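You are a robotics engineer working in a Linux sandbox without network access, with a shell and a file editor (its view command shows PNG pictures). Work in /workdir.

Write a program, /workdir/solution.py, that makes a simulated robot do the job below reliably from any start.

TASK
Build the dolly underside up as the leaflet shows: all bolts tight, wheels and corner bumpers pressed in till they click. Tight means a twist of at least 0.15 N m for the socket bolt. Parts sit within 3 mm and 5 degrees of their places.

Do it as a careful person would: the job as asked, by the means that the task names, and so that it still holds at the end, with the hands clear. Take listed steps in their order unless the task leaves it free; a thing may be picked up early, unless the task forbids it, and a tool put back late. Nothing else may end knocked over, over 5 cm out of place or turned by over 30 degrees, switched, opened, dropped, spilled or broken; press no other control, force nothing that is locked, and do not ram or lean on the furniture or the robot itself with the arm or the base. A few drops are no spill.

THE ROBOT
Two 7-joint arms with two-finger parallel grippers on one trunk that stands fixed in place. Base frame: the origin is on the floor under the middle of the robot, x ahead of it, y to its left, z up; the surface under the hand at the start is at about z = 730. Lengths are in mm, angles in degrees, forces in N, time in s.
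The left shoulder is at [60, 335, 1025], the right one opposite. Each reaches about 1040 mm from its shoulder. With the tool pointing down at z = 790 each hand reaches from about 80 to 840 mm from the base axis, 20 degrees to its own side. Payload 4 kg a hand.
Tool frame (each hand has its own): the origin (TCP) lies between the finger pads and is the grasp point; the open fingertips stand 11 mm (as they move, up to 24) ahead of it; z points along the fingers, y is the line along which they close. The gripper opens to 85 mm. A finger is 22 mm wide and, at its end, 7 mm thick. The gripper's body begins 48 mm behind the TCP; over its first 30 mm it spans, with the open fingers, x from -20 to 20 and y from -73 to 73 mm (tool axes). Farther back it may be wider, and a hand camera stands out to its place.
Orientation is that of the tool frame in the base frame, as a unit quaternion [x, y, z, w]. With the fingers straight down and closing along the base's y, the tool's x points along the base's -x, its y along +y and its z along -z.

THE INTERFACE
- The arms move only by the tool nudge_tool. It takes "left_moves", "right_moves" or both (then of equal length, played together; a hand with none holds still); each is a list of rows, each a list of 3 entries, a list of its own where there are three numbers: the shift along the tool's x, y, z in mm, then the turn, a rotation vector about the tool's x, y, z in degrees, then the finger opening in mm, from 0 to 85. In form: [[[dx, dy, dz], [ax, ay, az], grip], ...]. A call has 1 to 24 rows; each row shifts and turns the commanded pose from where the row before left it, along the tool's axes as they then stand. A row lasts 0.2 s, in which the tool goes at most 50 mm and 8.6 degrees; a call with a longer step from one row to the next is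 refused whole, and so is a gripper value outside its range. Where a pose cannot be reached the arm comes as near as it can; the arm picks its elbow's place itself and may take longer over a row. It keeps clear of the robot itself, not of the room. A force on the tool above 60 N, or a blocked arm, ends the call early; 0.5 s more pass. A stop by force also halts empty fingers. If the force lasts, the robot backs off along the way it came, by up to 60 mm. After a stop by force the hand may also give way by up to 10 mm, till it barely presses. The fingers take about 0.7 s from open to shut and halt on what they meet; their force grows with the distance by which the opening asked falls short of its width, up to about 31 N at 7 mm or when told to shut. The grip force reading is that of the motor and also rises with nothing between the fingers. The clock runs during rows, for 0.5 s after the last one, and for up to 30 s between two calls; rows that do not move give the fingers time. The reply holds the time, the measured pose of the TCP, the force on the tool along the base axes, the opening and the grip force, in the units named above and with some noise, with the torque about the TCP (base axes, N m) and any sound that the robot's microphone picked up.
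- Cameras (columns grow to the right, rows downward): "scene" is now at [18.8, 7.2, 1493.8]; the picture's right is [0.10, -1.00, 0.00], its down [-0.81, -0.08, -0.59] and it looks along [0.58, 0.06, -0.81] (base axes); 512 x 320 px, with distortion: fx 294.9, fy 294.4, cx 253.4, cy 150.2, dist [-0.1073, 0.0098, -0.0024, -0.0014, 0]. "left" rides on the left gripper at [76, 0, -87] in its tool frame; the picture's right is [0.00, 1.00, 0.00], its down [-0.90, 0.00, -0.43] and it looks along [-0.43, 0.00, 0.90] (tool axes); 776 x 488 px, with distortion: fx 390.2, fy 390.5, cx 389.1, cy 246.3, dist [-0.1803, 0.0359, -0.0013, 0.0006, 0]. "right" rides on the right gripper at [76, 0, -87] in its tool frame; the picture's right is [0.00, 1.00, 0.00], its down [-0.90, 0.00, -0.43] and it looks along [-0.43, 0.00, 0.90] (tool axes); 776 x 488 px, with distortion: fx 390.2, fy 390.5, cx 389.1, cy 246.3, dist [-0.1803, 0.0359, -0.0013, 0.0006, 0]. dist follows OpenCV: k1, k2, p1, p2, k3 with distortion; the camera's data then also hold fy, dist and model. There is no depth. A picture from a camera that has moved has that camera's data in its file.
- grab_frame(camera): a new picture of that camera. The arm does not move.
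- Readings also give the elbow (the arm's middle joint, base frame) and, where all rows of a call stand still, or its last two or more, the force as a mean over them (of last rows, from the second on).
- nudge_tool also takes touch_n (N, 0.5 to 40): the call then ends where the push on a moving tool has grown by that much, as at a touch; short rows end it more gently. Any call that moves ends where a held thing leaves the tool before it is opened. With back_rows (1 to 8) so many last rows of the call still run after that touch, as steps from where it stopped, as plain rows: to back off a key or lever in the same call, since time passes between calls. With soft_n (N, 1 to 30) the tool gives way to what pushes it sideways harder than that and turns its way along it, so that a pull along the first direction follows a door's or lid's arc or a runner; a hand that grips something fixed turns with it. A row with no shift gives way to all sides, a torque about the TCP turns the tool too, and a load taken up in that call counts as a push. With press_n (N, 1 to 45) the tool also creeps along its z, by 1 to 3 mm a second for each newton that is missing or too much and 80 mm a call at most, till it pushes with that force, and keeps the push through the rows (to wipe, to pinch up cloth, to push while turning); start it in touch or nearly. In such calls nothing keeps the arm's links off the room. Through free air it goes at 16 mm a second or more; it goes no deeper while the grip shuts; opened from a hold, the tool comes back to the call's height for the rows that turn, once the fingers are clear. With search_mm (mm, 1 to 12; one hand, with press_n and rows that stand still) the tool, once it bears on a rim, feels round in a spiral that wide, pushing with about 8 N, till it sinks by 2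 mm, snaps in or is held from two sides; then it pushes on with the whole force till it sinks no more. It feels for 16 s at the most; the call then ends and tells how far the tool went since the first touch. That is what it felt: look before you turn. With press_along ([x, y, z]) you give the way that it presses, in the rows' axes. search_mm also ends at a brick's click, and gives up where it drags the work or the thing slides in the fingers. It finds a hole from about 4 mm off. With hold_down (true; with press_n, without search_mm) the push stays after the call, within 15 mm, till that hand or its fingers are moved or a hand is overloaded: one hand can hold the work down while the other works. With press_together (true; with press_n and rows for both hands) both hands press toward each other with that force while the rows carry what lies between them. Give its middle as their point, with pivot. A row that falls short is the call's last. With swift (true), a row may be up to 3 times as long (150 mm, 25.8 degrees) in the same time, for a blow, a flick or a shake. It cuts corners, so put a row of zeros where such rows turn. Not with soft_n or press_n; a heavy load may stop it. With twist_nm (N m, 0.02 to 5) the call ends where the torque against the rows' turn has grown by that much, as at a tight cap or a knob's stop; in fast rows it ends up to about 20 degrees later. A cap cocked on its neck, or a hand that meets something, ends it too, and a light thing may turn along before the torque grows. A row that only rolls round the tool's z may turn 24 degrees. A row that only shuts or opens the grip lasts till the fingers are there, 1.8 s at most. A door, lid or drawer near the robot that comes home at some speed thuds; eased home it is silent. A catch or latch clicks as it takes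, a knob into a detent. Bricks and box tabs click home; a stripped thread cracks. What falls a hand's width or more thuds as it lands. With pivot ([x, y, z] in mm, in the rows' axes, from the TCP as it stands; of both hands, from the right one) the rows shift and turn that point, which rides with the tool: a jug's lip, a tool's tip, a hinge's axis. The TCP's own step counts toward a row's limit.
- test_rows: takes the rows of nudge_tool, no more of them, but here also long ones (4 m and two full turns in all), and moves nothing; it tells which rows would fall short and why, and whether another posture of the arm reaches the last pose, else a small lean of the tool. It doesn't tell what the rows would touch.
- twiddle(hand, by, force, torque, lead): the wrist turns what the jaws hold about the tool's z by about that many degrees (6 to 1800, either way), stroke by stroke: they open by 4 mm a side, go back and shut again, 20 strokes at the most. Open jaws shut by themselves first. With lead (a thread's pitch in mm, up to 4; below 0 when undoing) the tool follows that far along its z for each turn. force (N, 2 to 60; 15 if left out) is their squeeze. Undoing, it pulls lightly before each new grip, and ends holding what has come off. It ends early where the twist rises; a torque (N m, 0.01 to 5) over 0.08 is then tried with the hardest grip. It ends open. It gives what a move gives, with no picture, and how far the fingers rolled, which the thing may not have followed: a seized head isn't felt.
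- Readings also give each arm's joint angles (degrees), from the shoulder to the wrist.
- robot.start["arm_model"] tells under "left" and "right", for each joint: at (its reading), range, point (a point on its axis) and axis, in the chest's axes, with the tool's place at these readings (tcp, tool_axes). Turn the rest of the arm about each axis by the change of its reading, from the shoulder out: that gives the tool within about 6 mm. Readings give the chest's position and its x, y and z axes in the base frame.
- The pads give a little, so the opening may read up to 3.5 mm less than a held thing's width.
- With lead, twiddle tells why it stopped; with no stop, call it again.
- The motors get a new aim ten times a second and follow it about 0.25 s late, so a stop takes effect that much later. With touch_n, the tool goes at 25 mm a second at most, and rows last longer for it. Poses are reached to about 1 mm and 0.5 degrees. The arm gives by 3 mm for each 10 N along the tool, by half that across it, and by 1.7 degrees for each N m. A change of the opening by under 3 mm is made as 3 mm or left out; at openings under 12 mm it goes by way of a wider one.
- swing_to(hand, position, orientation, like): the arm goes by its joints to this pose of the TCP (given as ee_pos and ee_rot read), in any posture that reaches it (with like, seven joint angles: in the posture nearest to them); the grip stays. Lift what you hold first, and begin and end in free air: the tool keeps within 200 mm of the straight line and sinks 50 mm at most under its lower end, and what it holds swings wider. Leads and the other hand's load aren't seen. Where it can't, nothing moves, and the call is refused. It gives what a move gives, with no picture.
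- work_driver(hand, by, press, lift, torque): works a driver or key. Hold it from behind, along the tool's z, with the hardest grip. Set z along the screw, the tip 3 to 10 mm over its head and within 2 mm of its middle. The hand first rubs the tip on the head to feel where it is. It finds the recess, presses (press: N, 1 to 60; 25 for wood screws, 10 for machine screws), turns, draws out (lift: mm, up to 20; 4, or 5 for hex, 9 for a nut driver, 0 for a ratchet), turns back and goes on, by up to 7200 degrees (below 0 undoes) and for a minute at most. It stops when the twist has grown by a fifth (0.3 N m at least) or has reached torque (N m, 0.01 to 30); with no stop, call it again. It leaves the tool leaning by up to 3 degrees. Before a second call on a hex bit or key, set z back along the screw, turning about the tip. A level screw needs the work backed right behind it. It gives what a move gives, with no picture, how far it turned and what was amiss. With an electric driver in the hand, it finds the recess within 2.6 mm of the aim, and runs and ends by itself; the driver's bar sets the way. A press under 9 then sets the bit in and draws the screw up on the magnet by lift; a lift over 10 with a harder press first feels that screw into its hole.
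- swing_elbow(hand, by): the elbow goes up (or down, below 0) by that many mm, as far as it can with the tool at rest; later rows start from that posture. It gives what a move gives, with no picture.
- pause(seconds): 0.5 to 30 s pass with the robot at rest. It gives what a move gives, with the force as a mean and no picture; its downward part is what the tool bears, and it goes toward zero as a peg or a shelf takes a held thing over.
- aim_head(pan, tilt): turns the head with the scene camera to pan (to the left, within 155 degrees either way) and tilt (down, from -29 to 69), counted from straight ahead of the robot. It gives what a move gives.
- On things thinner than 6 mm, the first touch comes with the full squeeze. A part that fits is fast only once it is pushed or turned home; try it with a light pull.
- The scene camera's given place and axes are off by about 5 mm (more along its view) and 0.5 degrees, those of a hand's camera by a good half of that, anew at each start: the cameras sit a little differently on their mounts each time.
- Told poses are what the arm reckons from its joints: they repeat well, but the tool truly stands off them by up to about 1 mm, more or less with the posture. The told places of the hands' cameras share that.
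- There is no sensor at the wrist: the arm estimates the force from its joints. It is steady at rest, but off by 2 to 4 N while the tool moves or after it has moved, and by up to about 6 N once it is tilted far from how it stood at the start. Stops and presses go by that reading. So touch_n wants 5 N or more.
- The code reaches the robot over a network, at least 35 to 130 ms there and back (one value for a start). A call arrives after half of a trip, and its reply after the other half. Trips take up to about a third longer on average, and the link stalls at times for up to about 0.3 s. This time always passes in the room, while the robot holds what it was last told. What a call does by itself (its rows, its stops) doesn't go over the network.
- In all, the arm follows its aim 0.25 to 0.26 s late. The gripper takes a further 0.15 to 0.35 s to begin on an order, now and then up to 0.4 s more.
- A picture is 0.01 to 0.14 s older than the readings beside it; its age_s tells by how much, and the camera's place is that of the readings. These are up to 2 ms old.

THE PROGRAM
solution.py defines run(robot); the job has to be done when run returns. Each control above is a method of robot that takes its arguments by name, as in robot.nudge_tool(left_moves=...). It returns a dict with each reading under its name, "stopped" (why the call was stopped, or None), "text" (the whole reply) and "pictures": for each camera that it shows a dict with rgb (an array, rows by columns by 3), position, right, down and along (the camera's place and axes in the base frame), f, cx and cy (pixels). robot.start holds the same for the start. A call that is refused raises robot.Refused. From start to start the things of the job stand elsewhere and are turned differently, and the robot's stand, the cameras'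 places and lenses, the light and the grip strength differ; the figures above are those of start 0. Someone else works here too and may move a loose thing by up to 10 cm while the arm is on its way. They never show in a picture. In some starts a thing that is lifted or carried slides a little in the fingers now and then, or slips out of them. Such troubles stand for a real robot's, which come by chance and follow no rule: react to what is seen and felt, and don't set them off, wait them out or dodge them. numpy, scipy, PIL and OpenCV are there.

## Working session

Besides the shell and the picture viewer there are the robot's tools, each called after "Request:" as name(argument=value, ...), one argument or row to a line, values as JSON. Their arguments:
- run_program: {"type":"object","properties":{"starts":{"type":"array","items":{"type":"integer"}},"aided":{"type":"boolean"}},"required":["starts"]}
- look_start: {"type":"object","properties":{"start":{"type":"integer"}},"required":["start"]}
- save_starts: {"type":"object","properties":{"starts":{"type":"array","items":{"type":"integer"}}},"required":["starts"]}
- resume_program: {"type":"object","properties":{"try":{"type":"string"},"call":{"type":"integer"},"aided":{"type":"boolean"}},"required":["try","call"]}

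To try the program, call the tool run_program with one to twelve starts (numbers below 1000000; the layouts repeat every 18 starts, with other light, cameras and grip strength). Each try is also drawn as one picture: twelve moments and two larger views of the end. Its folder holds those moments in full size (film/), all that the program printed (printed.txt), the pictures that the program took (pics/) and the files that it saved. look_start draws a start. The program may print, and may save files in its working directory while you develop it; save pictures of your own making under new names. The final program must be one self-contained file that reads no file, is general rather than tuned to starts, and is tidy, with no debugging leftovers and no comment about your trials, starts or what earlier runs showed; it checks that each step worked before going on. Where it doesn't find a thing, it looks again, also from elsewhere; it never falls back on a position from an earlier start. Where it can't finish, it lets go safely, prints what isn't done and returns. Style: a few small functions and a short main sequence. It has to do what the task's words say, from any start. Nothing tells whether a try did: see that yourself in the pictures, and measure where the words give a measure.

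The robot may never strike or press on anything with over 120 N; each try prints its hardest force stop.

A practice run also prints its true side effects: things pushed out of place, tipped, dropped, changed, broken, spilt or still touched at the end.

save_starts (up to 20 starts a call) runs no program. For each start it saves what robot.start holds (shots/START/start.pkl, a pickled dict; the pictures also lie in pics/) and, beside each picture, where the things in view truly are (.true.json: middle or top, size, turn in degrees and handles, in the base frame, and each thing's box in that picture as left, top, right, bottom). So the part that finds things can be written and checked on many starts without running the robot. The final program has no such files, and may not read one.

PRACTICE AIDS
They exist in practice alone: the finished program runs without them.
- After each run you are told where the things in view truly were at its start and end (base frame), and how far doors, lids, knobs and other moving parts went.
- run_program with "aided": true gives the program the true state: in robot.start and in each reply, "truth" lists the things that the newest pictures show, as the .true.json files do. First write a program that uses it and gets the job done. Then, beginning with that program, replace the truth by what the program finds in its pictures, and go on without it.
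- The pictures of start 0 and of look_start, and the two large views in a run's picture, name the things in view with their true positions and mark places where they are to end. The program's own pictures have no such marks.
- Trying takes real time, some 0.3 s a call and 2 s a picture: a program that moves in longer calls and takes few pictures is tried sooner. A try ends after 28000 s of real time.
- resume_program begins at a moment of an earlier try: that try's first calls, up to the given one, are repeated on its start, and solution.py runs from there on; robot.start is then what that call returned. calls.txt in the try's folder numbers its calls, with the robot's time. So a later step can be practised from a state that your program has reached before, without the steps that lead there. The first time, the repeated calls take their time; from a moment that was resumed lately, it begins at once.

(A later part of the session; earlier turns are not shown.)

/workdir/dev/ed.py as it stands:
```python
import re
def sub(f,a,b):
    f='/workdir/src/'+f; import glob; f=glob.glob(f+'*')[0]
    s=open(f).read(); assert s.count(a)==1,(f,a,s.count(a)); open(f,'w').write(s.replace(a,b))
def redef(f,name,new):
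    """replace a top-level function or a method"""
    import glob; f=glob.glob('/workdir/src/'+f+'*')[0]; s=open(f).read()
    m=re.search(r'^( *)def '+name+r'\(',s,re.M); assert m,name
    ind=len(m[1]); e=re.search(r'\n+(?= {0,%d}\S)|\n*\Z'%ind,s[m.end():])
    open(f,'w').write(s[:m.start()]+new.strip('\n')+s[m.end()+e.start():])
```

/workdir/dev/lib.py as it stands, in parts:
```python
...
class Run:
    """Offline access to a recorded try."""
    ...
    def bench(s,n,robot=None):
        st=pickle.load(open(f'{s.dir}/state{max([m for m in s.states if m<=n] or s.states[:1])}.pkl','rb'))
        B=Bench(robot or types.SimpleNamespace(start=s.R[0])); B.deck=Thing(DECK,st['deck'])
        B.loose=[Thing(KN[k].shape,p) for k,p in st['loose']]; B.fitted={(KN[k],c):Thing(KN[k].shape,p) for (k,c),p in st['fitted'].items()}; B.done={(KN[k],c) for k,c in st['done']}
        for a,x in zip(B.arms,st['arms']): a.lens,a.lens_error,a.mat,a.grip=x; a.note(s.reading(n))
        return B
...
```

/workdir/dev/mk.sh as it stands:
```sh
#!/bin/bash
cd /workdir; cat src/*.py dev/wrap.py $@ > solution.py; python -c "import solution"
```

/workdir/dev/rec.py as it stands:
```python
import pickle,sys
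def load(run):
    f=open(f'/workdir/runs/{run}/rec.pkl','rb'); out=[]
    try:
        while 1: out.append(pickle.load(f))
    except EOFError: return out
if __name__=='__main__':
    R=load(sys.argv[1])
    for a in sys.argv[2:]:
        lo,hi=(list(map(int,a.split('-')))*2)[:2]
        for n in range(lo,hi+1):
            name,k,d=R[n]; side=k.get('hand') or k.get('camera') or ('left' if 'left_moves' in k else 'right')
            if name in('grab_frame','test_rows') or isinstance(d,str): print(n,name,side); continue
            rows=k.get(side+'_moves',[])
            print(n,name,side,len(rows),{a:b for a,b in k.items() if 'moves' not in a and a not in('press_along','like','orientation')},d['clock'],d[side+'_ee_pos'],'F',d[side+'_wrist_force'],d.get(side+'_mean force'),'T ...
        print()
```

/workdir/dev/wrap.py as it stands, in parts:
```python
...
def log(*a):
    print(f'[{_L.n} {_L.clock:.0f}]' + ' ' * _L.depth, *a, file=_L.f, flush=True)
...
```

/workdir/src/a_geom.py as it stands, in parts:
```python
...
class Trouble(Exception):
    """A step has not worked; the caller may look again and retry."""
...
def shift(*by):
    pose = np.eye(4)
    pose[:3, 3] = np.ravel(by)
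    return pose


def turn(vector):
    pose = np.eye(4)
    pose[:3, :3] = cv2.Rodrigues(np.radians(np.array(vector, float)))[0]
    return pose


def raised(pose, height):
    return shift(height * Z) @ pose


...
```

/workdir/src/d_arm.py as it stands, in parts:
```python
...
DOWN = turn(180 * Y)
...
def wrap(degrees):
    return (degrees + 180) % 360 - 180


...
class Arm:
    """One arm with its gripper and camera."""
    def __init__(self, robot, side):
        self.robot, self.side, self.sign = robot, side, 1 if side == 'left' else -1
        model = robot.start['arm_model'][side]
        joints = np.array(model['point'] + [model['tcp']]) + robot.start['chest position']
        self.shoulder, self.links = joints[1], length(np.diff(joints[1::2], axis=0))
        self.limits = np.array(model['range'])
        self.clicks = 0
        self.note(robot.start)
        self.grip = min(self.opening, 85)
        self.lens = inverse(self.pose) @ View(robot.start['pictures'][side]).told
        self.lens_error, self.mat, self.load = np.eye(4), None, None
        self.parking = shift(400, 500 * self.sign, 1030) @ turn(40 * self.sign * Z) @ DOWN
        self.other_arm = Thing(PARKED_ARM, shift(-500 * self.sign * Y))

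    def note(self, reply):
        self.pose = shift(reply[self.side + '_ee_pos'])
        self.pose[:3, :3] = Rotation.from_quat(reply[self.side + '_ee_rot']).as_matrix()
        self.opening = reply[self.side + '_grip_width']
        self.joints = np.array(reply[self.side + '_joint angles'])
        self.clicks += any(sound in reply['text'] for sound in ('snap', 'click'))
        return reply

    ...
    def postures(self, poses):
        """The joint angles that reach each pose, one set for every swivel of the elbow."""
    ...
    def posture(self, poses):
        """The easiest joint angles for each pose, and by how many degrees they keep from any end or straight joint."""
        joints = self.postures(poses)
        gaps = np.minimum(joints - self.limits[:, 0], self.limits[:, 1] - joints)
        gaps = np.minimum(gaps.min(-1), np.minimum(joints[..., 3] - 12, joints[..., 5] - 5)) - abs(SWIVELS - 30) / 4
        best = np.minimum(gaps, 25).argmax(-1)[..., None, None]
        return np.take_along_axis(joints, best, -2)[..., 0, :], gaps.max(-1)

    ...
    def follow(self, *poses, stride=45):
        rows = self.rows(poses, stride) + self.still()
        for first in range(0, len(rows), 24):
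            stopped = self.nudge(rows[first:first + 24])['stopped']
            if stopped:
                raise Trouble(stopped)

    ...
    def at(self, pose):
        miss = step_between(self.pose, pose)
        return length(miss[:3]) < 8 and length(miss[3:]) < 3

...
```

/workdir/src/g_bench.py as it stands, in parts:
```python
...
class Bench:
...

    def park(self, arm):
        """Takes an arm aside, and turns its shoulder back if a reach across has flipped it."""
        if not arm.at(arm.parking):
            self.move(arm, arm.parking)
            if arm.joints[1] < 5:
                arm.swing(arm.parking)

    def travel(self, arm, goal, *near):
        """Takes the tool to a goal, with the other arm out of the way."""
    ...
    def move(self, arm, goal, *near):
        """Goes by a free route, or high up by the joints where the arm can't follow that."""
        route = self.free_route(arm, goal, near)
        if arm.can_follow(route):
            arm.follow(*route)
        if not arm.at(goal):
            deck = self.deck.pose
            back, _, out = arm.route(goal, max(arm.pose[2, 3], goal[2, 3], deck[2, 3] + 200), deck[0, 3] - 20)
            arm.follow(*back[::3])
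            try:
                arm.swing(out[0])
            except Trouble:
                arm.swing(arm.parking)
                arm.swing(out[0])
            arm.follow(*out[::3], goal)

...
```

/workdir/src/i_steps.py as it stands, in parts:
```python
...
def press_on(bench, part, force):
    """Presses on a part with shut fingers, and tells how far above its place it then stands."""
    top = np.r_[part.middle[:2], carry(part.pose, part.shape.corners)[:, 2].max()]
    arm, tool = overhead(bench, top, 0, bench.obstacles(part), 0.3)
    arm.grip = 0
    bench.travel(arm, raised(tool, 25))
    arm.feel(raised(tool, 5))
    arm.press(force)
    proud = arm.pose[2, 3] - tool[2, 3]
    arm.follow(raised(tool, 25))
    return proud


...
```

```bash
cd /workdir; cat dev/resume.py; cat > /tmp/t.py <<'E'
exec(open('/workdir/dev/lib.py').read())
r=Run('026_start57'); B=r.bench(706)
for a in B.arms:
    print(a.links, a.shoulder)
    for x,y,z,el,az in [(740,590,1120,35,20),(740,590,1120,30,15),(740,590,1120,25,10),(700,560,1130,35,10),(700,560,1130,30,5),(700,560,1130,40,0)]:
        P=shift(x,y*a.sign,z)@turn(az*a.sign*Z)@DOWN@turn(-(90-el)*Y)
        print(a.side,(x,y,z,el,az),P[:3,2],*a.posture(P))
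    print(a.posture(a.parking))
E
python /tmp/t.py; grep -h -A1 "heard: snap" runs/026_start5[4-6]/log.txt | cut -c1-150 | head -40
```

```text
# resume.py RUN CALL [extra.py]: builds a solution.py that takes up the state of a recorded try
import sys,pickle,glob,base64,os,numpy as np
sys.path.insert(0,'/workdir/dev'); from rec import load
run,n=sys.argv[1],int(sys.argv[2]); R=load(run); d=f'/workdir/runs/{run}'
m=max(k for k in (int(f.split('state')[-1][:-4]) for f in glob.glob(d+'/state*.pkl')) if k<=n)
st=pickle.load(open(f'{d}/state{m}.pkl','rb')); st['start']={k:v for k,v in R[0].items() if k!='truth'}
for p in st['start']['pictures'].values(): p['rgb']=np.zeros((8,8,3),np.uint8)
open('/workdir/dev/_res.py','w').write(f'''
import base64
_ST=pickle.loads(base64.b64decode({base64.b64encode(pickle.dumps(st))!r}))
_spy=Spy.__init__
def _init(s,robot): _spy(s,robot); s.now=robot.start; s.start=_ST['start']
Spy.__init__=_init
def _restore(B):
    KN={{k.name:k for k in KINDS}}; B.deck=Thing(DECK,_ST['deck'])
    B.loose=[Thing(KN[k].shape,p) for k,p in _ST['loose']]; B.fitted={{(KN[k],c):Thing(KN[k].shape,p) for (k,c),p in _ST['fitted'].items()}}; B.done={{(KN[k],c) for k,c in _ST['done']}}
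    now=B.robot.pause(seconds=0.5)
    for a,x in zip(B.arms,_ST['arms']): a.lens,a.lens_error,a.mat,_=x; a.note(now); a.grip=min(a.opening,85)
Bench.set_up=_restore
_install=install
def install(bench,kind,corner):
    if (kind,corner) not in bench.done: _install(bench,kind,corner)
''')
os.system('/workdir/dev/mk.sh dev/_res.py '+' '.join(sys.argv[3:])); print('state',m)
[420.68 314.48 309.5 ] [  62.5  335.  1024.8]
left (740, 590, 1120, 35, 20) [ 0.77  0.28 -0.57] [-58.35  37.63 -65.61  85.71  77.88  35.84 124.66] 33.472486871482964
left (740, 590, 1120, 30, 15) [ 0.84  0.22 -0.5 ] [-65.81  43.75 -76.5   90.8   92.92  34.38 119.54] 24.380211499781396
left (740, 590, 1120, 25, 10) [ 0.89  0.16 -0.42] [-69.57  44.93 -75.89  94.6  103.3   25.19 113.54] 15.185105018331392
left (700, 560, 1130, 35, 10) [ 0.81  0.14 -0.57] [-71.68  40.16 -82.3   92.77  75.24  35.7  135.78] 25.697912904090778
left (700, 560, 1130, 30, 5) [ 0.86  0.08 -0.5 ] [-75.7   41.21 -81.8   96.59  78.69  25.53 136.67] 15.531709730369577
left (700, 560, 1130, 40, 0) [ 0.77  0.   -0.64] [ -55.7    25.93  -40.7    84.01   -5.11   29.02 -151.39] 21.110480895991913
(array([-79.23,  23.4 , -74.81,  97.75,  23.18,  76.88, 140.16]), np.float64(34.838198820964294))
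[420.78 314.39 309.5 ] [  62.1 -334.9 1024.8]
right (740, 590, 1120, 35, 20) [ 0.77 -0.28 -0.57] [-58.26  37.66 -65.54  85.64  77.86  35.84 124.69] 33.46779036837243
right (740, 590, 1120, 30, 15) [ 0.84 -0.22 -0.5 ] [-65.73  43.77 -76.44  90.73  92.92  34.38 119.57] 24.37625799123795
right (740, 590, 1120, 25, 10) [ 0.89 -0.16 -0.42] [-69.49  44.95 -75.83  94.53 103.29  25.18 113.56] 15.182412213271672
right (700, 560, 1130, 35, 10) [ 0.81 -0.14 -0.57] [-71.59  40.19 -82.22  92.7   75.25  35.7  135.79] 25.69664219353856
right (700, 560, 1130, 30, 5) [ 0.86 -0.08 -0.5 ] [-75.61  41.24 -81.73  96.53  78.7   25.53 136.67] 15.532618882873788
right (700, 560, 1130, 40, 0) [ 0.77  0.   -0.64] [ -55.6    25.98  -40.63   83.94   -5.1    29.02 -151.41] 21.093740986695764
(array([-79.07,  23.43, -74.67,  97.7 ,  23.19,  76.88, 140.15]), np.float64(34.84519712929492))
[496 1389]    nudge_tool right {'press_n': 38} [642.7, -53.2, 836.5] F [-12.4, -5.7, 38.4] w 0.0 heard: snap
[497 1390]   < press_on -1.75
--
[531 1444]    nudge_tool left {'press_n': 38} [642.9, 154.1, 836.9] F [-11.0, 4.6, 38.5] w 0.0 heard: snap
[532 1445]   < press_on -1.00
--
[563 1491]    nudge_tool left {'press_n': 38} [528.1, -57.5, 836.9] F [-7.0, 5.2, 38.1] w 0.0 heard: snap
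[564 1492]   < press_on -1.37
--
[596 1541]    nudge_tool left {'press_n': 38} [527.2, 155.0, 837.1] F [-9.0, 4.4, 37.4] w 0.0 heard: snap
[597 1542]   < press_on -0.83
--
[629 1590]    nudge_tool right {'press_n': 38} [684.1, -92.9, 799.2] F [-16.3, -9.0, 37.4] w 0.0 heard: snap
[630 1591]   < press_on -1.50
--
[663 1645]    nudge_tool left {'press_n': 38} [683.1, 193.7, 799.8] F [-14.8, 2.7, 39.4] w 0.0 heard: snap
[664 1646]   < press_on -0.05
--
[694 1690]    nudge_tool left {'press_n': 38} [488.0, -93.8, 799.8] F [-8.2, 9.6, 38.9] w 0.0 heard: snap
[695 1691]   < press_on -0.57
--
[725 1731]    nudge_tool left {'press_n': 38} [487.3, 191.9, 799.7] F [-10.1, 3.5, 38.0] w 0.0 heard: snap
[726 1732]   < press_on -0.20
--
[725 1814]    nudge_tool left {'press_n': 38} [739.6, -5.4, 838.7] F [-16.0, 6.1, 37.4] w 0.0 heard: snap
[726 1815]   < press_on -1.39
--
[762 1880]    nudge_tool left {'press_n': 38} [743.1, 205.0, 837.5] F [-15.7, 4.4, 37.7] w 0.0 heard: snap
[763 1880]   < press_on -0.55
--
[794 1927]    nudge_tool left {'press_n': 38} [627.5, -6.5, 837.4] F [-13.0, 4.8, 37.7] w 0.0 heard: snap
[795 1928]   < press_on -0.81
--
[825 1970]    nudge_tool left {'press_n': 38} [627.8, 204.8, 837.3] F [-11.3, 3.3, 37.3] w 0.0 heard: snap
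[826 1971]   < press_on -0.62
--
[856 2015]    nudge_tool left {'press_n': 38} [775.8, -38.4, 802.4] F [-17.5, 8.2, 38.0] w 0.0 heard: snap
[857 2016]   < press_on -0.41
--
[887 2061]    nudge_tool left {'press_n': 38} [781.5, 244.4, 800.9] F [-15.0, 1.5, 38.9] w 0.0 heard: snap
```

```bash
cd /workdir; python dev/rec.py 026_start61 756-763; python dev/rec.py 026_start54 494-499 627-632 723-729; python - <<'E'
import sys; sys.path.insert(0,'dev')
from rec import load
R=load('026_start61')
for n in (759,760,761): print(n,R[n][1], R[n][2]['text'][-300:])
E
```

```text
756 nudge_tool right 4 {} 1797.2 [436.6, 241.4, 825.9] F [0.4, 0.9, -0.3] None T [-0.2, 0.02, 0.25] w 0.0 28.5 
757 nudge_tool right 7 {'touch_n': 10} 1799.2 [437.0, 242.8, 805.4] F [-1.4, 0.0, -0.7] None T [-0.08, -0.21, 0.19] w 0.0 28.7 
758 nudge_tool right 20 {'press_n': 38} 1803.8 [436.9, 243.6, 799.9] F [-9.3, -14.3, 37.8] [-7.97, -12.57, 32.15] T [-0.31, 0.03, 0.15] w 0.0 28.9 
759 nudge_tool right 2 {} 1804.8 [436.5, 242.4, 800.1] F [-1.8, 0.2, 5.6] None T [-0.04, -0.36, 0.12] w 0.0 29.2 
760 nudge_tool right 1 {} 1806.3 [436.6, 242.5, 800.6] F [-0.5, 0.8, 2.3] [-1.01, 0.67, 2.25] T [-0.14, -0.21, 0.1] w 5.9 0.0 
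761 nudge_tool right 2 {} 1807.5 [435.7, 240.7, 838.2] F [-1.0, -0.3, 1.0] None T [0.01, -0.14, 0.0] w 5.9 0.0 
762 test_rows right
763 nudge_tool right 23 {} 1812.8 [397.0, -499.8, 1033.3] F [0.2, -1.8, 0.2] None T [0.13, -0.04, 0.18] w 5.9 0.1 

494 nudge_tool right 17 {} 1382.7 [643.8, -56.4, 862.4] F [-3.6, -2.1, 2.9] None T [0.34, -0.51, -0.11] w 0.0 28.0 
495 nudge_tool right 6 {'touch_n': 10} 1384.4 [642.6, -55.3, 842.7] F [-2.5, -0.9, 3.1] None T [0.21, -0.29, -0.13] w 0.0 27.9 
496 nudge_tool right 20 {'press_n': 38} 1389.0 [642.7, -53.2, 836.5] F [-12.4, -5.7, 38.4] [-10.7, -4.57, 32.32] T [0.16, 0.17, -0.13] w 0.0 24.9 
497 nudge_tool right 2 {} 1389.9 [644.0, -56.8, 837.8] F [-1.6, -1.1, 0.6] None T [0.24, -0.04, -0.29] w 0.0 27.7 
498 test_rows right
499 nudge_tool right 12 {} 1394.2 [347.4, 240.0, 847.2] F [-2.1, -4.3, 0.2] None T [0.69, -0.12, 0.24] w 64.0 0.0 

627 nudge_tool right 4 {} 1583.8 [682.0, -93.9, 825.3] F [-0.6, -3.0, 1.4] None T [0.47, -0.17, -0.14] w 0.0 27.0 
628 nudge_tool right 6 {'touch_n': 10} 1585.6 [682.2, -93.6, 805.6] F [-0.3, -3.3, 0.9] None T [0.59, -0.02, -0.02] w 0.0 27.2 
629 nudge_tool right 20 {'press_n': 38} 1590.1 [684.1, -92.9, 799.2] F [-16.3, -9.0, 37.4] [-13.93, -7.97, 31.54] T [0.24, 0.23, -0.11] w 0.0 27.5 
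630 nudge_tool right 2 {} 1591.0 [683.1, -93.8, 799.4] F [0.9, -2.5, 2.4] None T [0.42, 0.06, -0.1] w 0.0 27.6 
631 test_rows right
632 nudge_tool right 19 {} 1600.1 [398.8, -500.0, 1029.7] F [0.2, -1.6, 2.1] None T [0.42, 0.09, -0.08] w 0.0 27.7 

723 nudge_tool left 4 {} 1724.8 [486.2, 193.5, 825.5] F [-1.2, 0.6, 0.1] None T [0.14, -0.23, 0.0] w 0.0 28.3 
724 nudge_tool left 7 {'touch_n': 10} 1726.8 [486.5, 192.5, 805.0] F [0.4, -0.8, 1.6] None T [0.32, 0.23, -0.03] w 0.0 27.7 
725 nudge_tool left 20 {'press_n': 38} 1731.3 [487.3, 191.9, 799.7] F [-10.1, 3.5, 38.0] [-9.28, 3.17, 34.04] T [0.35, 0.31, -0.03] w 0.0 25.0 
726 nudge_tool left 2 {} 1732.3 [486.4, 193.0, 807.5] F [0.0, 0.0, -2.0] None T [0.19, 0.03, -0.18] w 0.0 27.9 
727 nudge_tool left 1 {} 1733.2 [486.4, 193.0, 807.4] F [0.2, -0.2, -1.3] [0.04, -0.07, -1.48] T [0.22, 0.12, -0.22] w 6.0 0.0 
728 nudge_tool left 2 {} 1734.1 [486.6, 192.7, 848.0] F [-0.1, -1.5, -0.3] None T [0.38, -0.15, -0.15] w 6.0 0.0 
729 test_rows left

759 {'right_moves': [[[-0.3887613513371093, -0.5287207845657349, -25.47037865756431], [0.2548983258614625, -0.12880712239471148, 0.09036173119429551], 0.0], [[0, 0, 0], [0, 0, 0], 0.0]]} -4.6, 45.3, 4.2, 69.0, 91.9]
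right_elbow: [280.9, -23.8, 1210.8]
right joints allow a turn about the tool's z of: [290.0, -90.0]
chest position: [-0.2, 0.0, 1024.9]
chest axes: [[1.0, 0.0, 0.0001], [0.0, 1.0, 0.0], [-0.0001, 0.0, 1.0]]
head pan, tilt: [6.4, 57.5]
stops so far: 1, the hardest at 60 N
760 {'right_moves': [[[0, 0, 0], [0, 0, 0], 5.25]]}  63.9, -4.5, 44.9, 4.2, 69.4, 91.9]
right_elbow: [280.9, -24.0, 1209.9]
right joints allow a turn about the tool's z of: [290.0, -90.0]
chest position: [-0.1, 0.0, 1024.9]
chest axes: [[1.0, 0.0, 0.0], [0.0, 1.0, 0.0], [0.0, 0.0, 1.0]]
head pan, tilt: [6.4, 57.5]
stops so far: 1, the hardest at 60 N
761 {'right_moves': [[[0.09722276925867845, -5.684341886080802e-14, -39.99988184648964], [-2.0655291631007826e-16, 1.1476623859309673e-16, -1.585436256755741e-15], 5.25], [[0, 0, 0], [0, 0, 0], 5.25]]}  61.5, -4.9, 43.3, 4.3, 73.5, 91.9]
right_elbow: [277.0, -31.0, 1226.1]
right joints allow a turn about the tool's z of: [290.0, -90.0]
chest position: [-0.1, 0.0, 1024.9]
chest axes: [[1.0, 0.0, 0.0], [0.0, 1.0, 0.0], [0.0, 0.0, 1.0]]
head pan, tilt: [6.4, 57.5]
stops so far: 1, the hardest at 60 N
```

```bash
cd /workdir; python - <<'E'
exec(open('dev/ed.py').read())
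sub('d',"""        self.other_arm = Thing""","""        self.stretched = shift(700, 560 * self.sign, 1130) @ DOWN @ turn(-60 * Y)
        self.other_arm = Thing""")
redef('d','swing','''
    def swing(self, pose, like=None):
        """Goes by the joints to an easy posture for the pose. The robot may need a few tries to find a way."""
        for like in [self.posture(pose)[0]] * 3 + list(self.postures(pose)[:3]) if like is None else [like] * 3:
            try:
                return self.note(self.robot.swing_to(
                    hand=self.side, position=pose[:3, 3].tolist(), like=like.tolist(),
                    orientation=Rotation.from_matrix(pose[:3, :3]).as_quat().tolist()))
            except self.robot.Refused as refusal:
                trouble = Trouble(refusal)
        raise trouble

    def flipped(self):
        """Whether the forearm has rolled over and the wrist bends backward, as it may after a steep lean."""
        return self.joints[5] < 0 and abs(self.joints[4]) > 90

    def unwind(self):
        """Parks the arm in its usual posture. A flipped wrist only comes back by way of being stretched out."""
        if self.joints[5] < 0:
            self.swing(self.parking, self.joints)
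            self.swing(self.stretched, self.joints)
            self.swing(self.stretched)
        self.swing(self.parking)
''')
redef('g','park','''
    def park(self, arm):
        """Takes an arm aside, and turns its shoulder back if a reach across has flipped it."""
        if not arm.at(arm.parking):
            self.move(arm, arm.parking)
            if arm.joints[1] < 5:
                arm.unwind()
''')
sub('g',"        if not arm.at(goal):\n            deck =","        if not arm.at(goal) or arm.flipped():\n            deck =")
sub('g',"""                arm.swing(arm.parking)
                arm.swing(out[0])""","""                arm.unwind()
                arm.swing(out[0])""")
sub('g','"""Goes by a free route, or high up by the joints where the arm can\'t follow that."""','"""Goes by a free route, or high up by the joints where the arm can\'t follow that or is left flipped."""')
sub('i',"""    arm.follow(raised(tool, 25))
    return proud""","""    arm.follow(raised(tool, 45))
    return proud""")
E
cat > dev/flip.py <<'E'
def _run(robot):
    global SWIVELS
    rng = np.random.default_rng(int(abs(robot.start['left_ee_pos'][0]) * 10))
    arms = [Arm(robot, s) for s in ('left', 'right')]
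    for a in arms: a.swing(a.parking)
    def flip(j, s=None):
        j = j.copy(); j[4] = wrap(j[4] + 180); j[5] *= -1; j[6] = wrap(j[6] + 180); return j
    ok = bad = 0
    for trial in range(24):
        a = arms[trial % 2]
        P = shift(rng.uniform(380, 470), a.sign * rng.uniform(-100, 450), rng.uniform(980, 1040)) @ turn(Z * rng.uniform(0, 360)) @ DOWN
        keep, SWIVELS = SWIVELS, np.array([rng.choice([-1, 1]) * rng.uniform(8, 40)])
        like, likeS, likeP = [flip(a.postures(p)[0]) for p in (P, a.stretched, a.parking)]; SWIVELS = keep
        try:
            a.swing(a.stretched); a.swing(a.stretched, likeS); a.swing(a.parking, likeP); a.swing(P, like)
        except Trouble: log('SETUP failed', a.joints, like)
        log('START', a.side, a.joints, a.flipped())
        was = a.flipped()
        try:
            a.unwind(); log('RESULT', a.joints, 'ok' if a.joints[5] > 0 else 'STILL'); ok += was and a.joints[5] > 0
        except Trouble: log('RESULT failed', a.joints); bad += 1
    print('ok', ok, 'bad', bad)
E
dev/mk.sh dev/flip.py; cat > /tmp/t.py <<'E'
exec(open('/workdir/dev/lib.py').read())
r=Run('026_start57'); B=r.bench(706)
for a in B.arms: print(a.stretched, a.postures(a.stretched))
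E
python /tmp/t.py
```

```text
[[  -0.5     0.      0.87  700.  ]
 [   0.      1.      0.    560.  ]
 [  -0.87    0.     -0.5  1130.  ]
 [   0.      0.      0.      1.  ]] [[ -69.54   30.15  -58.58   94.59    4.14   11.72 -154.95]
 [ -61.13   25.32  -43.28   94.59  -36.72   14.17 -118.81]
 [ -74.44   35.76  -70.54   94.59   42.19   15.13  171.73]
 [ -48.17   21.88  -23.54   94.59  -60.08   20.46 -100.22]
 [ -76.93   41.76  -80.33   94.59   62.95   21.79  155.75]]
[[  -0.5     0.      0.87  700.  ]
 [   0.      1.      0.   -560.  ]
 [  -0.87    0.     -0.5  1130.  ]
 [   0.      0.      0.      1.  ]] [[ -69.43   30.19  -58.49   94.52    4.18   11.73 -154.98]
 [ -61.03   25.36  -43.2    94.52  -36.69   14.17 -118.84]
 [ -74.34   35.79  -70.46   94.52   42.21   15.14  171.72]
 [ -48.09   21.94  -23.49   94.52  -60.06   20.45 -100.24]
 [ -76.84   41.79  -80.26   94.52   62.96   21.79  155.76]]
```

Request:
run_program(
  starts=[3,11,4,2],
  aided=true,
)

```text
start 3: the program ran to its end; ended at 1079 s after 194 calls; force stops 0; side effects: none; picture: runs/027_start3/film.png
truly, at the start (base frame, mm): castor fork middle [364.0, -29.0, 764.0], turned 143.0 degrees; castor fork middle [393.0, 255.0, 764.0], turned -32.0 degrees; castor fork middle [632.0, 223.0, 764.0], turned 14.0 degrees; castor fork middle [642.0, 300.0, 764.0], turned 165.0 degrees; socket bolt middle [358.0, -108.0, 747.0], turned 43.0 degrees; castor wheel middle [340.0, 460.0, 749.0], turned -16.0 degrees; corner bumper middle [381.0, -455.0, 748.0], turned 119.0 degrees; socket bolt middle [374.0, -386.0, 747.0], turned 98.0 degrees; castor wheel middle [442.0, 462.0, 754.0], turned 107.0 degrees; corner bumper middle [366.0, -322.0, 750.0], turned 101.0 degrees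; socket bolt middle [348.0, 61.0, 747.0], turned 175.0 degrees; castor wheel middle [548.0, 460.0, 749.0], turned 93.0 degrees; corner bumper middle [589.0, -434.0, 750.0], turned -51.0 degrees; socket bolt middle [345.0, -274.0, 747.0], turned 175.0 degrees; castor wheel middle [690.0, 416.0, 749.0], turned -2.0 degrees; corner bumper middle [518.0, -403.0, 750.0], turned -132.0 degrees
truly, at the end (base frame, mm): castor fork middle [364.0, -29.0, 764.0], turned 143.0 degrees; castor fork middle [393.0, 255.0, 764.0], turned -32.0 degrees; castor fork middle [632.0, 223.0, 764.0], turned 14.0 degrees; castor fork middle [642.0, 300.0, 764.0], turned 165.0 degrees; socket bolt middle [358.0, -108.0, 747.0], turned 43.0 degrees; castor wheel middle [340.0, 460.0, 749.0], turned -16.0 degrees; corner bumper middle [381.0, -455.0, 748.0], turned 119.0 degrees; socket bolt middle [374.0, -386.0, 747.0], turned 98.0 degrees; castor wheel middle [442.0, 462.0, 754.0], turned 107.0 degrees; corner bumper middle [366.0, -322.0, 750.0], turned 101.0 degrees; socket bolt middle [348.0, 61.0, 747.0], turned 175.0 degrees; castor wheel middle [548.0, 460.0, 749.0], turned 93.0 degrees; corner bumper middle [589.0, -434.0, 750.0], turned -51.0 degrees; socket bolt middle [345.0, -274.0, 747.0], turned 175.0 degrees; castor wheel middle [690.0, 416.0, 749.0], turned -2.0 degrees; corner bumper middle [518.0, -403.0, 750.0], turned -132.0 degrees
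ok 24 bad 0
clock 1079 calls 194 cpu 2 real 775

start 11: the program ran to its end; ended at 1030 s after 194 calls; force stops 0; side effects: none; picture: runs/027_start11/film.png
truly, at the start (base frame, mm): castor fork middle [340.0, 366.0, 764.0], turned -90.0 degrees; castor fork middle [419.0, 384.0, 764.0], turned -77.0 degrees; castor fork middle [498.0, 366.0, 764.0], turned -96.0 degrees; castor fork middle [582.0, 400.0, 764.0], turned 138.0 degrees; socket bolt middle [347.0, 21.0, 747.0], turned 28.0 degrees; castor wheel middle [279.0, 257.0, 759.0], turned -21.0 degrees; corner bumper middle [342.0, -301.0, 750.0], turned -128.0 degrees; socket bolt middle [282.0, 86.0, 747.0], turned -108.0 degrees; castor wheel middle [335.0, 189.0, 759.0], turned 77.0 degrees; corner bumper middle [490.0, -266.0, 750.0], turned 156.0 degrees; socket bolt middle [311.0, -126.0, 747.0], turned 15.0 degrees; castor wheel middle [284.0, 474.0, 759.0], turned 120.0 degrees; corner bumper middle [296.0, -70.0, 750.0], turned -173.0 degrees; socket bolt middle [283.0, -284.0, 747.0], turned 62.0 degrees; castor wheel middle [454.0, 548.0, 759.0], turned -90.0 degrees; corner bumper middle [302.0, -180.0, 750.0], turned 179.0 degrees
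truly, at the end (base frame, mm): castor fork middle [340.0, 366.0, 764.0], turned -90.0 degrees; castor fork middle [419.0, 384.0, 764.0], turned -77.0 degrees; castor fork middle [498.0, 366.0, 764.0], turned -96.0 degrees; castor fork middle [582.0, 400.0, 764.0], turned 138.0 degrees; socket bolt middle [347.0, 21.0, 747.0], turned 28.0 degrees; castor wheel middle [279.0, 257.0, 759.0], turned -21.0 degrees; corner bumper middle [342.0, -301.0, 750.0], turned -128.0 degrees; socket bolt middle [282.0, 86.0, 747.0], turned -108.0 degrees; castor wheel middle [335.0, 189.0, 759.0], turned 77.0 degrees; corner bumper middle [490.0, -266.0, 750.0], turned 156.0 degrees; socket bolt middle [311.0, -126.0, 747.0], turned 15.0 degrees; castor wheel middle [284.0, 474.0, 759.0], turned 120.0 degrees; corner bumper middle [296.0, -70.0, 750.0], turned -173.0 degrees; socket bolt middle [283.0, -284.0, 747.0], turned 62.0 degrees; castor wheel middle [454.0, 548.0, 759.0], turned -90.0 degrees; corner bumper middle [302.0, -180.0, 750.0], turned 179.0 degrees
ok 24 bad 0
clock 1030 calls 194 cpu 2 real 744

start 4: the program ran to its end; ended at 1045 s after 194 calls; force stops 0; side effects: none; picture: runs/027_start4/film.png
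truly, at the start (base frame, mm): castor fork middle [343.0, 407.0, 764.0], turned 88.0 degrees; castor fork middle [466.0, 370.0, 764.0], turned -61.0 degrees; castor fork middle [548.0, 416.0, 764.0], turned -96.0 degrees; castor fork middle [662.0, 467.0, 764.0], turned 9.0 degrees; socket bolt middle [352.0, -163.0, 747.0], turned -12.0 degrees; castor wheel middle [329.0, 295.0, 759.0], turned 82.0 degrees; corner bumper middle [501.0, -235.0, 750.0], turned -43.0 degrees; socket bolt middle [583.0, -215.0, 747.0], turned 107.0 degrees; castor wheel middle [522.0, 610.0, 749.0], turned 88.0 degrees; corner bumper middle [512.0, -137.0, 750.0], turned -173.0 degrees; socket bolt middle [399.0, 8.0, 747.0], turned 86.0 degrees; castor wheel middle [324.0, 539.0, 759.0], turned -25.0 degrees; corner bumper middle [366.0, -230.0, 750.0], turned 103.0 degrees; socket bolt middle [404.0, 202.0, 747.0], turned 107.0 degrees; castor wheel middle [648.0, 546.0, 759.0], turned -136.0 degrees; corner bumper middle [438.0, -305.0, 748.0], turned -160.0 degrees
truly, at the end (base frame, mm): castor fork middle [343.0, 407.0, 764.0], turned 88.0 degrees; castor fork middle [466.0, 370.0, 764.0], turned -61.0 degrees; castor fork middle [548.0, 416.0, 764.0], turned -96.0 degrees; castor fork middle [662.0, 467.0, 764.0], turned 9.0 degrees; socket bolt middle [352.0, -163.0, 747.0], turned -12.0 degrees; castor wheel middle [329.0, 295.0, 759.0], turned 82.0 degrees; corner bumper middle [501.0, -235.0, 750.0], turned -43.0 degrees; socket bolt middle [583.0, -215.0, 747.0], turned 107.0 degrees; castor wheel middle [522.0, 610.0, 749.0], turned 88.0 degrees; corner bumper middle [512.0, -137.0, 750.0], turned -173.0 degrees; socket bolt middle [399.0, 8.0, 747.0], turned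 86.0 degrees; castor wheel middle [324.0, 539.0, 759.0], turned -25.0 degrees; corner bumper middle [366.0, -230.0, 750.0], turned 103.0 degrees; socket bolt middle [404.0, 202.0, 747.0], turned 107.0 degrees; castor wheel middle [648.0, 546.0, 759.0], turned -136.0 degrees; corner bumper middle [438.0, -305.0, 748.0], turned -160.0 degrees
ok 24 bad 0
clock 1045 calls 194 cpu 2 real 704

start 2: the program ran to its end; ended at 1085 s after 194 calls; force stops 0; side effects: none; picture: runs/027_start2/film.png
truly, at the start (base frame, mm): castor fork middle [523.0, 422.0, 764.0], turned -118.0 degrees; castor fork middle [825.0, 530.0, 764.0], turned 111.0 degrees; castor fork middle [698.0, 366.0, 764.0], turned -96.0 degrees; castor fork middle [790.0, 335.0, 764.0], turned 31.0 degrees; socket bolt middle [545.0, 27.0, 747.0], turned 3.0 degrees; castor wheel middle [482.0, 198.0, 759.0], turned -37.0 degrees; corner bumper middle [508.0, -237.0, 750.0], turned -20.0 degrees; socket bolt middle [634.0, -140.0, 747.0], turned 100.0 degrees; castor wheel middle [722.0, 561.0, 749.0], turned 98.0 degrees; corner bumper middle [485.0, -70.0, 750.0], turned 148.0 degrees; socket bolt middle [532.0, -144.0, 747.0], turned 164.0 degrees; castor wheel middle [588.0, 328.0, 759.0], turned 72.0 degrees; corner bumper middle [607.0, -196.0, 750.0], turned -144.0 degrees; socket bolt middle [541.0, 157.0, 747.0], turned 75.0 degrees; castor wheel middle [548.0, 519.0, 759.0], turned -14.0 degrees; corner bumper middle [494.0, -295.0, 750.0], turned 10.0 degrees
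truly, at the end (base frame, mm): castor fork middle [523.0, 422.0, 764.0], turned -118.0 degrees; castor fork middle [825.0, 530.0, 764.0], turned 111.0 degrees; castor fork middle [698.0, 366.0, 764.0], turned -96.0 degrees; castor fork middle [790.0, 335.0, 764.0], turned 31.0 degrees; socket bolt middle [545.0, 27.0, 747.0], turned 3.0 degrees; castor wheel middle [482.0, 198.0, 759.0], turned -37.0 degrees; corner bumper middle [508.0, -237.0, 750.0], turned -20.0 degrees; socket bolt middle [634.0, -140.0, 747.0], turned 100.0 degrees; castor wheel middle [722.0, 561.0, 749.0], turned 98.0 degrees; corner bumper middle [485.0, -70.0, 750.0], turned 148.0 degrees; socket bolt middle [532.0, -144.0, 747.0], turned 164.0 degrees; castor wheel middle [588.0, 328.0, 759.0], turned 72.0 degrees; corner bumper middle [607.0, -196.0, 750.0], turned -144.0 degrees; socket bolt middle [541.0, 157.0, 747.0], turned 75.0 degrees; castor wheel middle [548.0, 519.0, 759.0], turned -14.0 degrees; corner bumper middle [494.0, -295.0, 750.0], turned 10.0 degrees
ok 24 bad 0
clock 1085 calls 194 cpu 2 real 766
```

```bash
cd /workdir; python - <<'E'
exec(open('dev/ed.py').read())
redef('d','swing','''
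    def swing(self, pose, like=None):
        """Goes by the joints to a pose, in a posture like the given one or else an easy one. It may take a few tries."""
        postures = [self.posture(pose)[0]] * 3 + list(self.postures(pose)[:3]) if like is None else [like] * 3
        for joints in postures:
            try:
                return self.note(self.robot.swing_to(
                    hand=self.side, position=pose[:3, 3].tolist(), like=joints.tolist(),
                    orientation=Rotation.from_matrix(pose[:3, :3]).as_quat().tolist()))
            except self.robot.Refused as refusal:
                trouble = Trouble(refusal)
        raise trouble
''')
sub('d','"""Goes by the joints to a pose, in a posture like the given one or else an easy one. It may take a few tries."""','"""Goes by the joints to a pose, in the given posture or else an easy one. That may take a few tries."""')
E
awk 'length>120{print FILENAME":"FNR": "$0}' src/*.py; ls view | head -50; ls pics | head; ls runs | head -20
```

```text
a.png
b.png
c.png
cal.pkl
cal012_0.pkl
cal012_1.pkl
cal012_10.pkl
cal012_15.pkl
cal012_2.pkl
cal012_3.pkl
cal012_4.pkl
cal012_5.pkl
cal012_6.pkl
cal012_7.pkl
cal012_8.pkl
cal012_9.pkl
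cases.pkl
left.png
loose0.pkl
loose1.pkl
loose10.pkl
loose15.pkl
loose2.pkl
loose3.pkl
loose4.pkl
loose5.pkl
loose6.pkl
loose7.pkl
loose8.pkl
loose9.pkl
o1.txt
o2.txt
right.png
sheet0.png
sheet1.png
002_start1
003_start0
004_start0
005_start0
006_start0
007_start0
008_start0
009_start0
010_start0
011_start0
011_start1
011_start2
011_start3
011_start4
011_start5
012_start0
012_start1
012_start10
012_start15
012_start2
```

```bash
cd /workdir; ls runs/00[2-9]_start*/pics | head -60; ls pics; ls start0 start0/pics; python - <<'E'
import cv2,glob
fs=sorted(glob.glob('/workdir/runs/002_start1/pics/*.png'))
print(fs)
E
```

```text
runs/002_start1/pics:
000_left.json
000_left.png
000_right.json
000_right.png
000_scene.json
000_scene.png

runs/003_start0/pics:
000_left.json
000_left.png
000_right.json
000_right.png
000_scene.json
000_scene.png
003_left.json
003_left.png

runs/004_start0/pics:
000_left.json
000_left.png
000_right.json
000_right.png
000_scene.json
000_scene.png
003_left.json
003_left.png
005_left.json
005_left.png
008_left.json
008_left.png
010_left.json
010_left.png
012_left.json
012_left.png
015_left.json
015_left.png
017_left.json
017_left.png
019_left.json
019_left.png
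022_left.json
022_left.png
024_right.json
024_right.png
026_right.json
026_right.png
029_right.json
029_right.png

runs/005_start0/pics:
000_left.json
000_left.png
000_right.json
000_right.png
000_scene.json
000_scene.png
004_left.json
004_left.png
007_left.json
start0:
pics

start0/pics:
000_left.json
000_left.png
000_right.json
000_right.png
000_scene.json
000_scene.png
['/workdir/runs/002_start1/pics/000_left.png', '/workdir/runs/002_start1/pics/000_right.png', '/workdir/runs/002_start1/pics/000_scene.png']
```

View /workdir/runs/003_start0/pics/003_left.png

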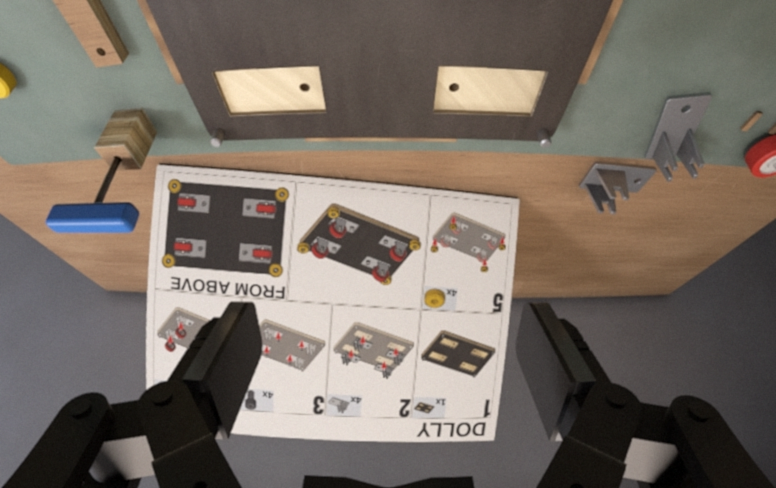

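```bash
cd /workdir; cp -r src bak/s9; dev/mk.sh
```

```text
(no output)
```

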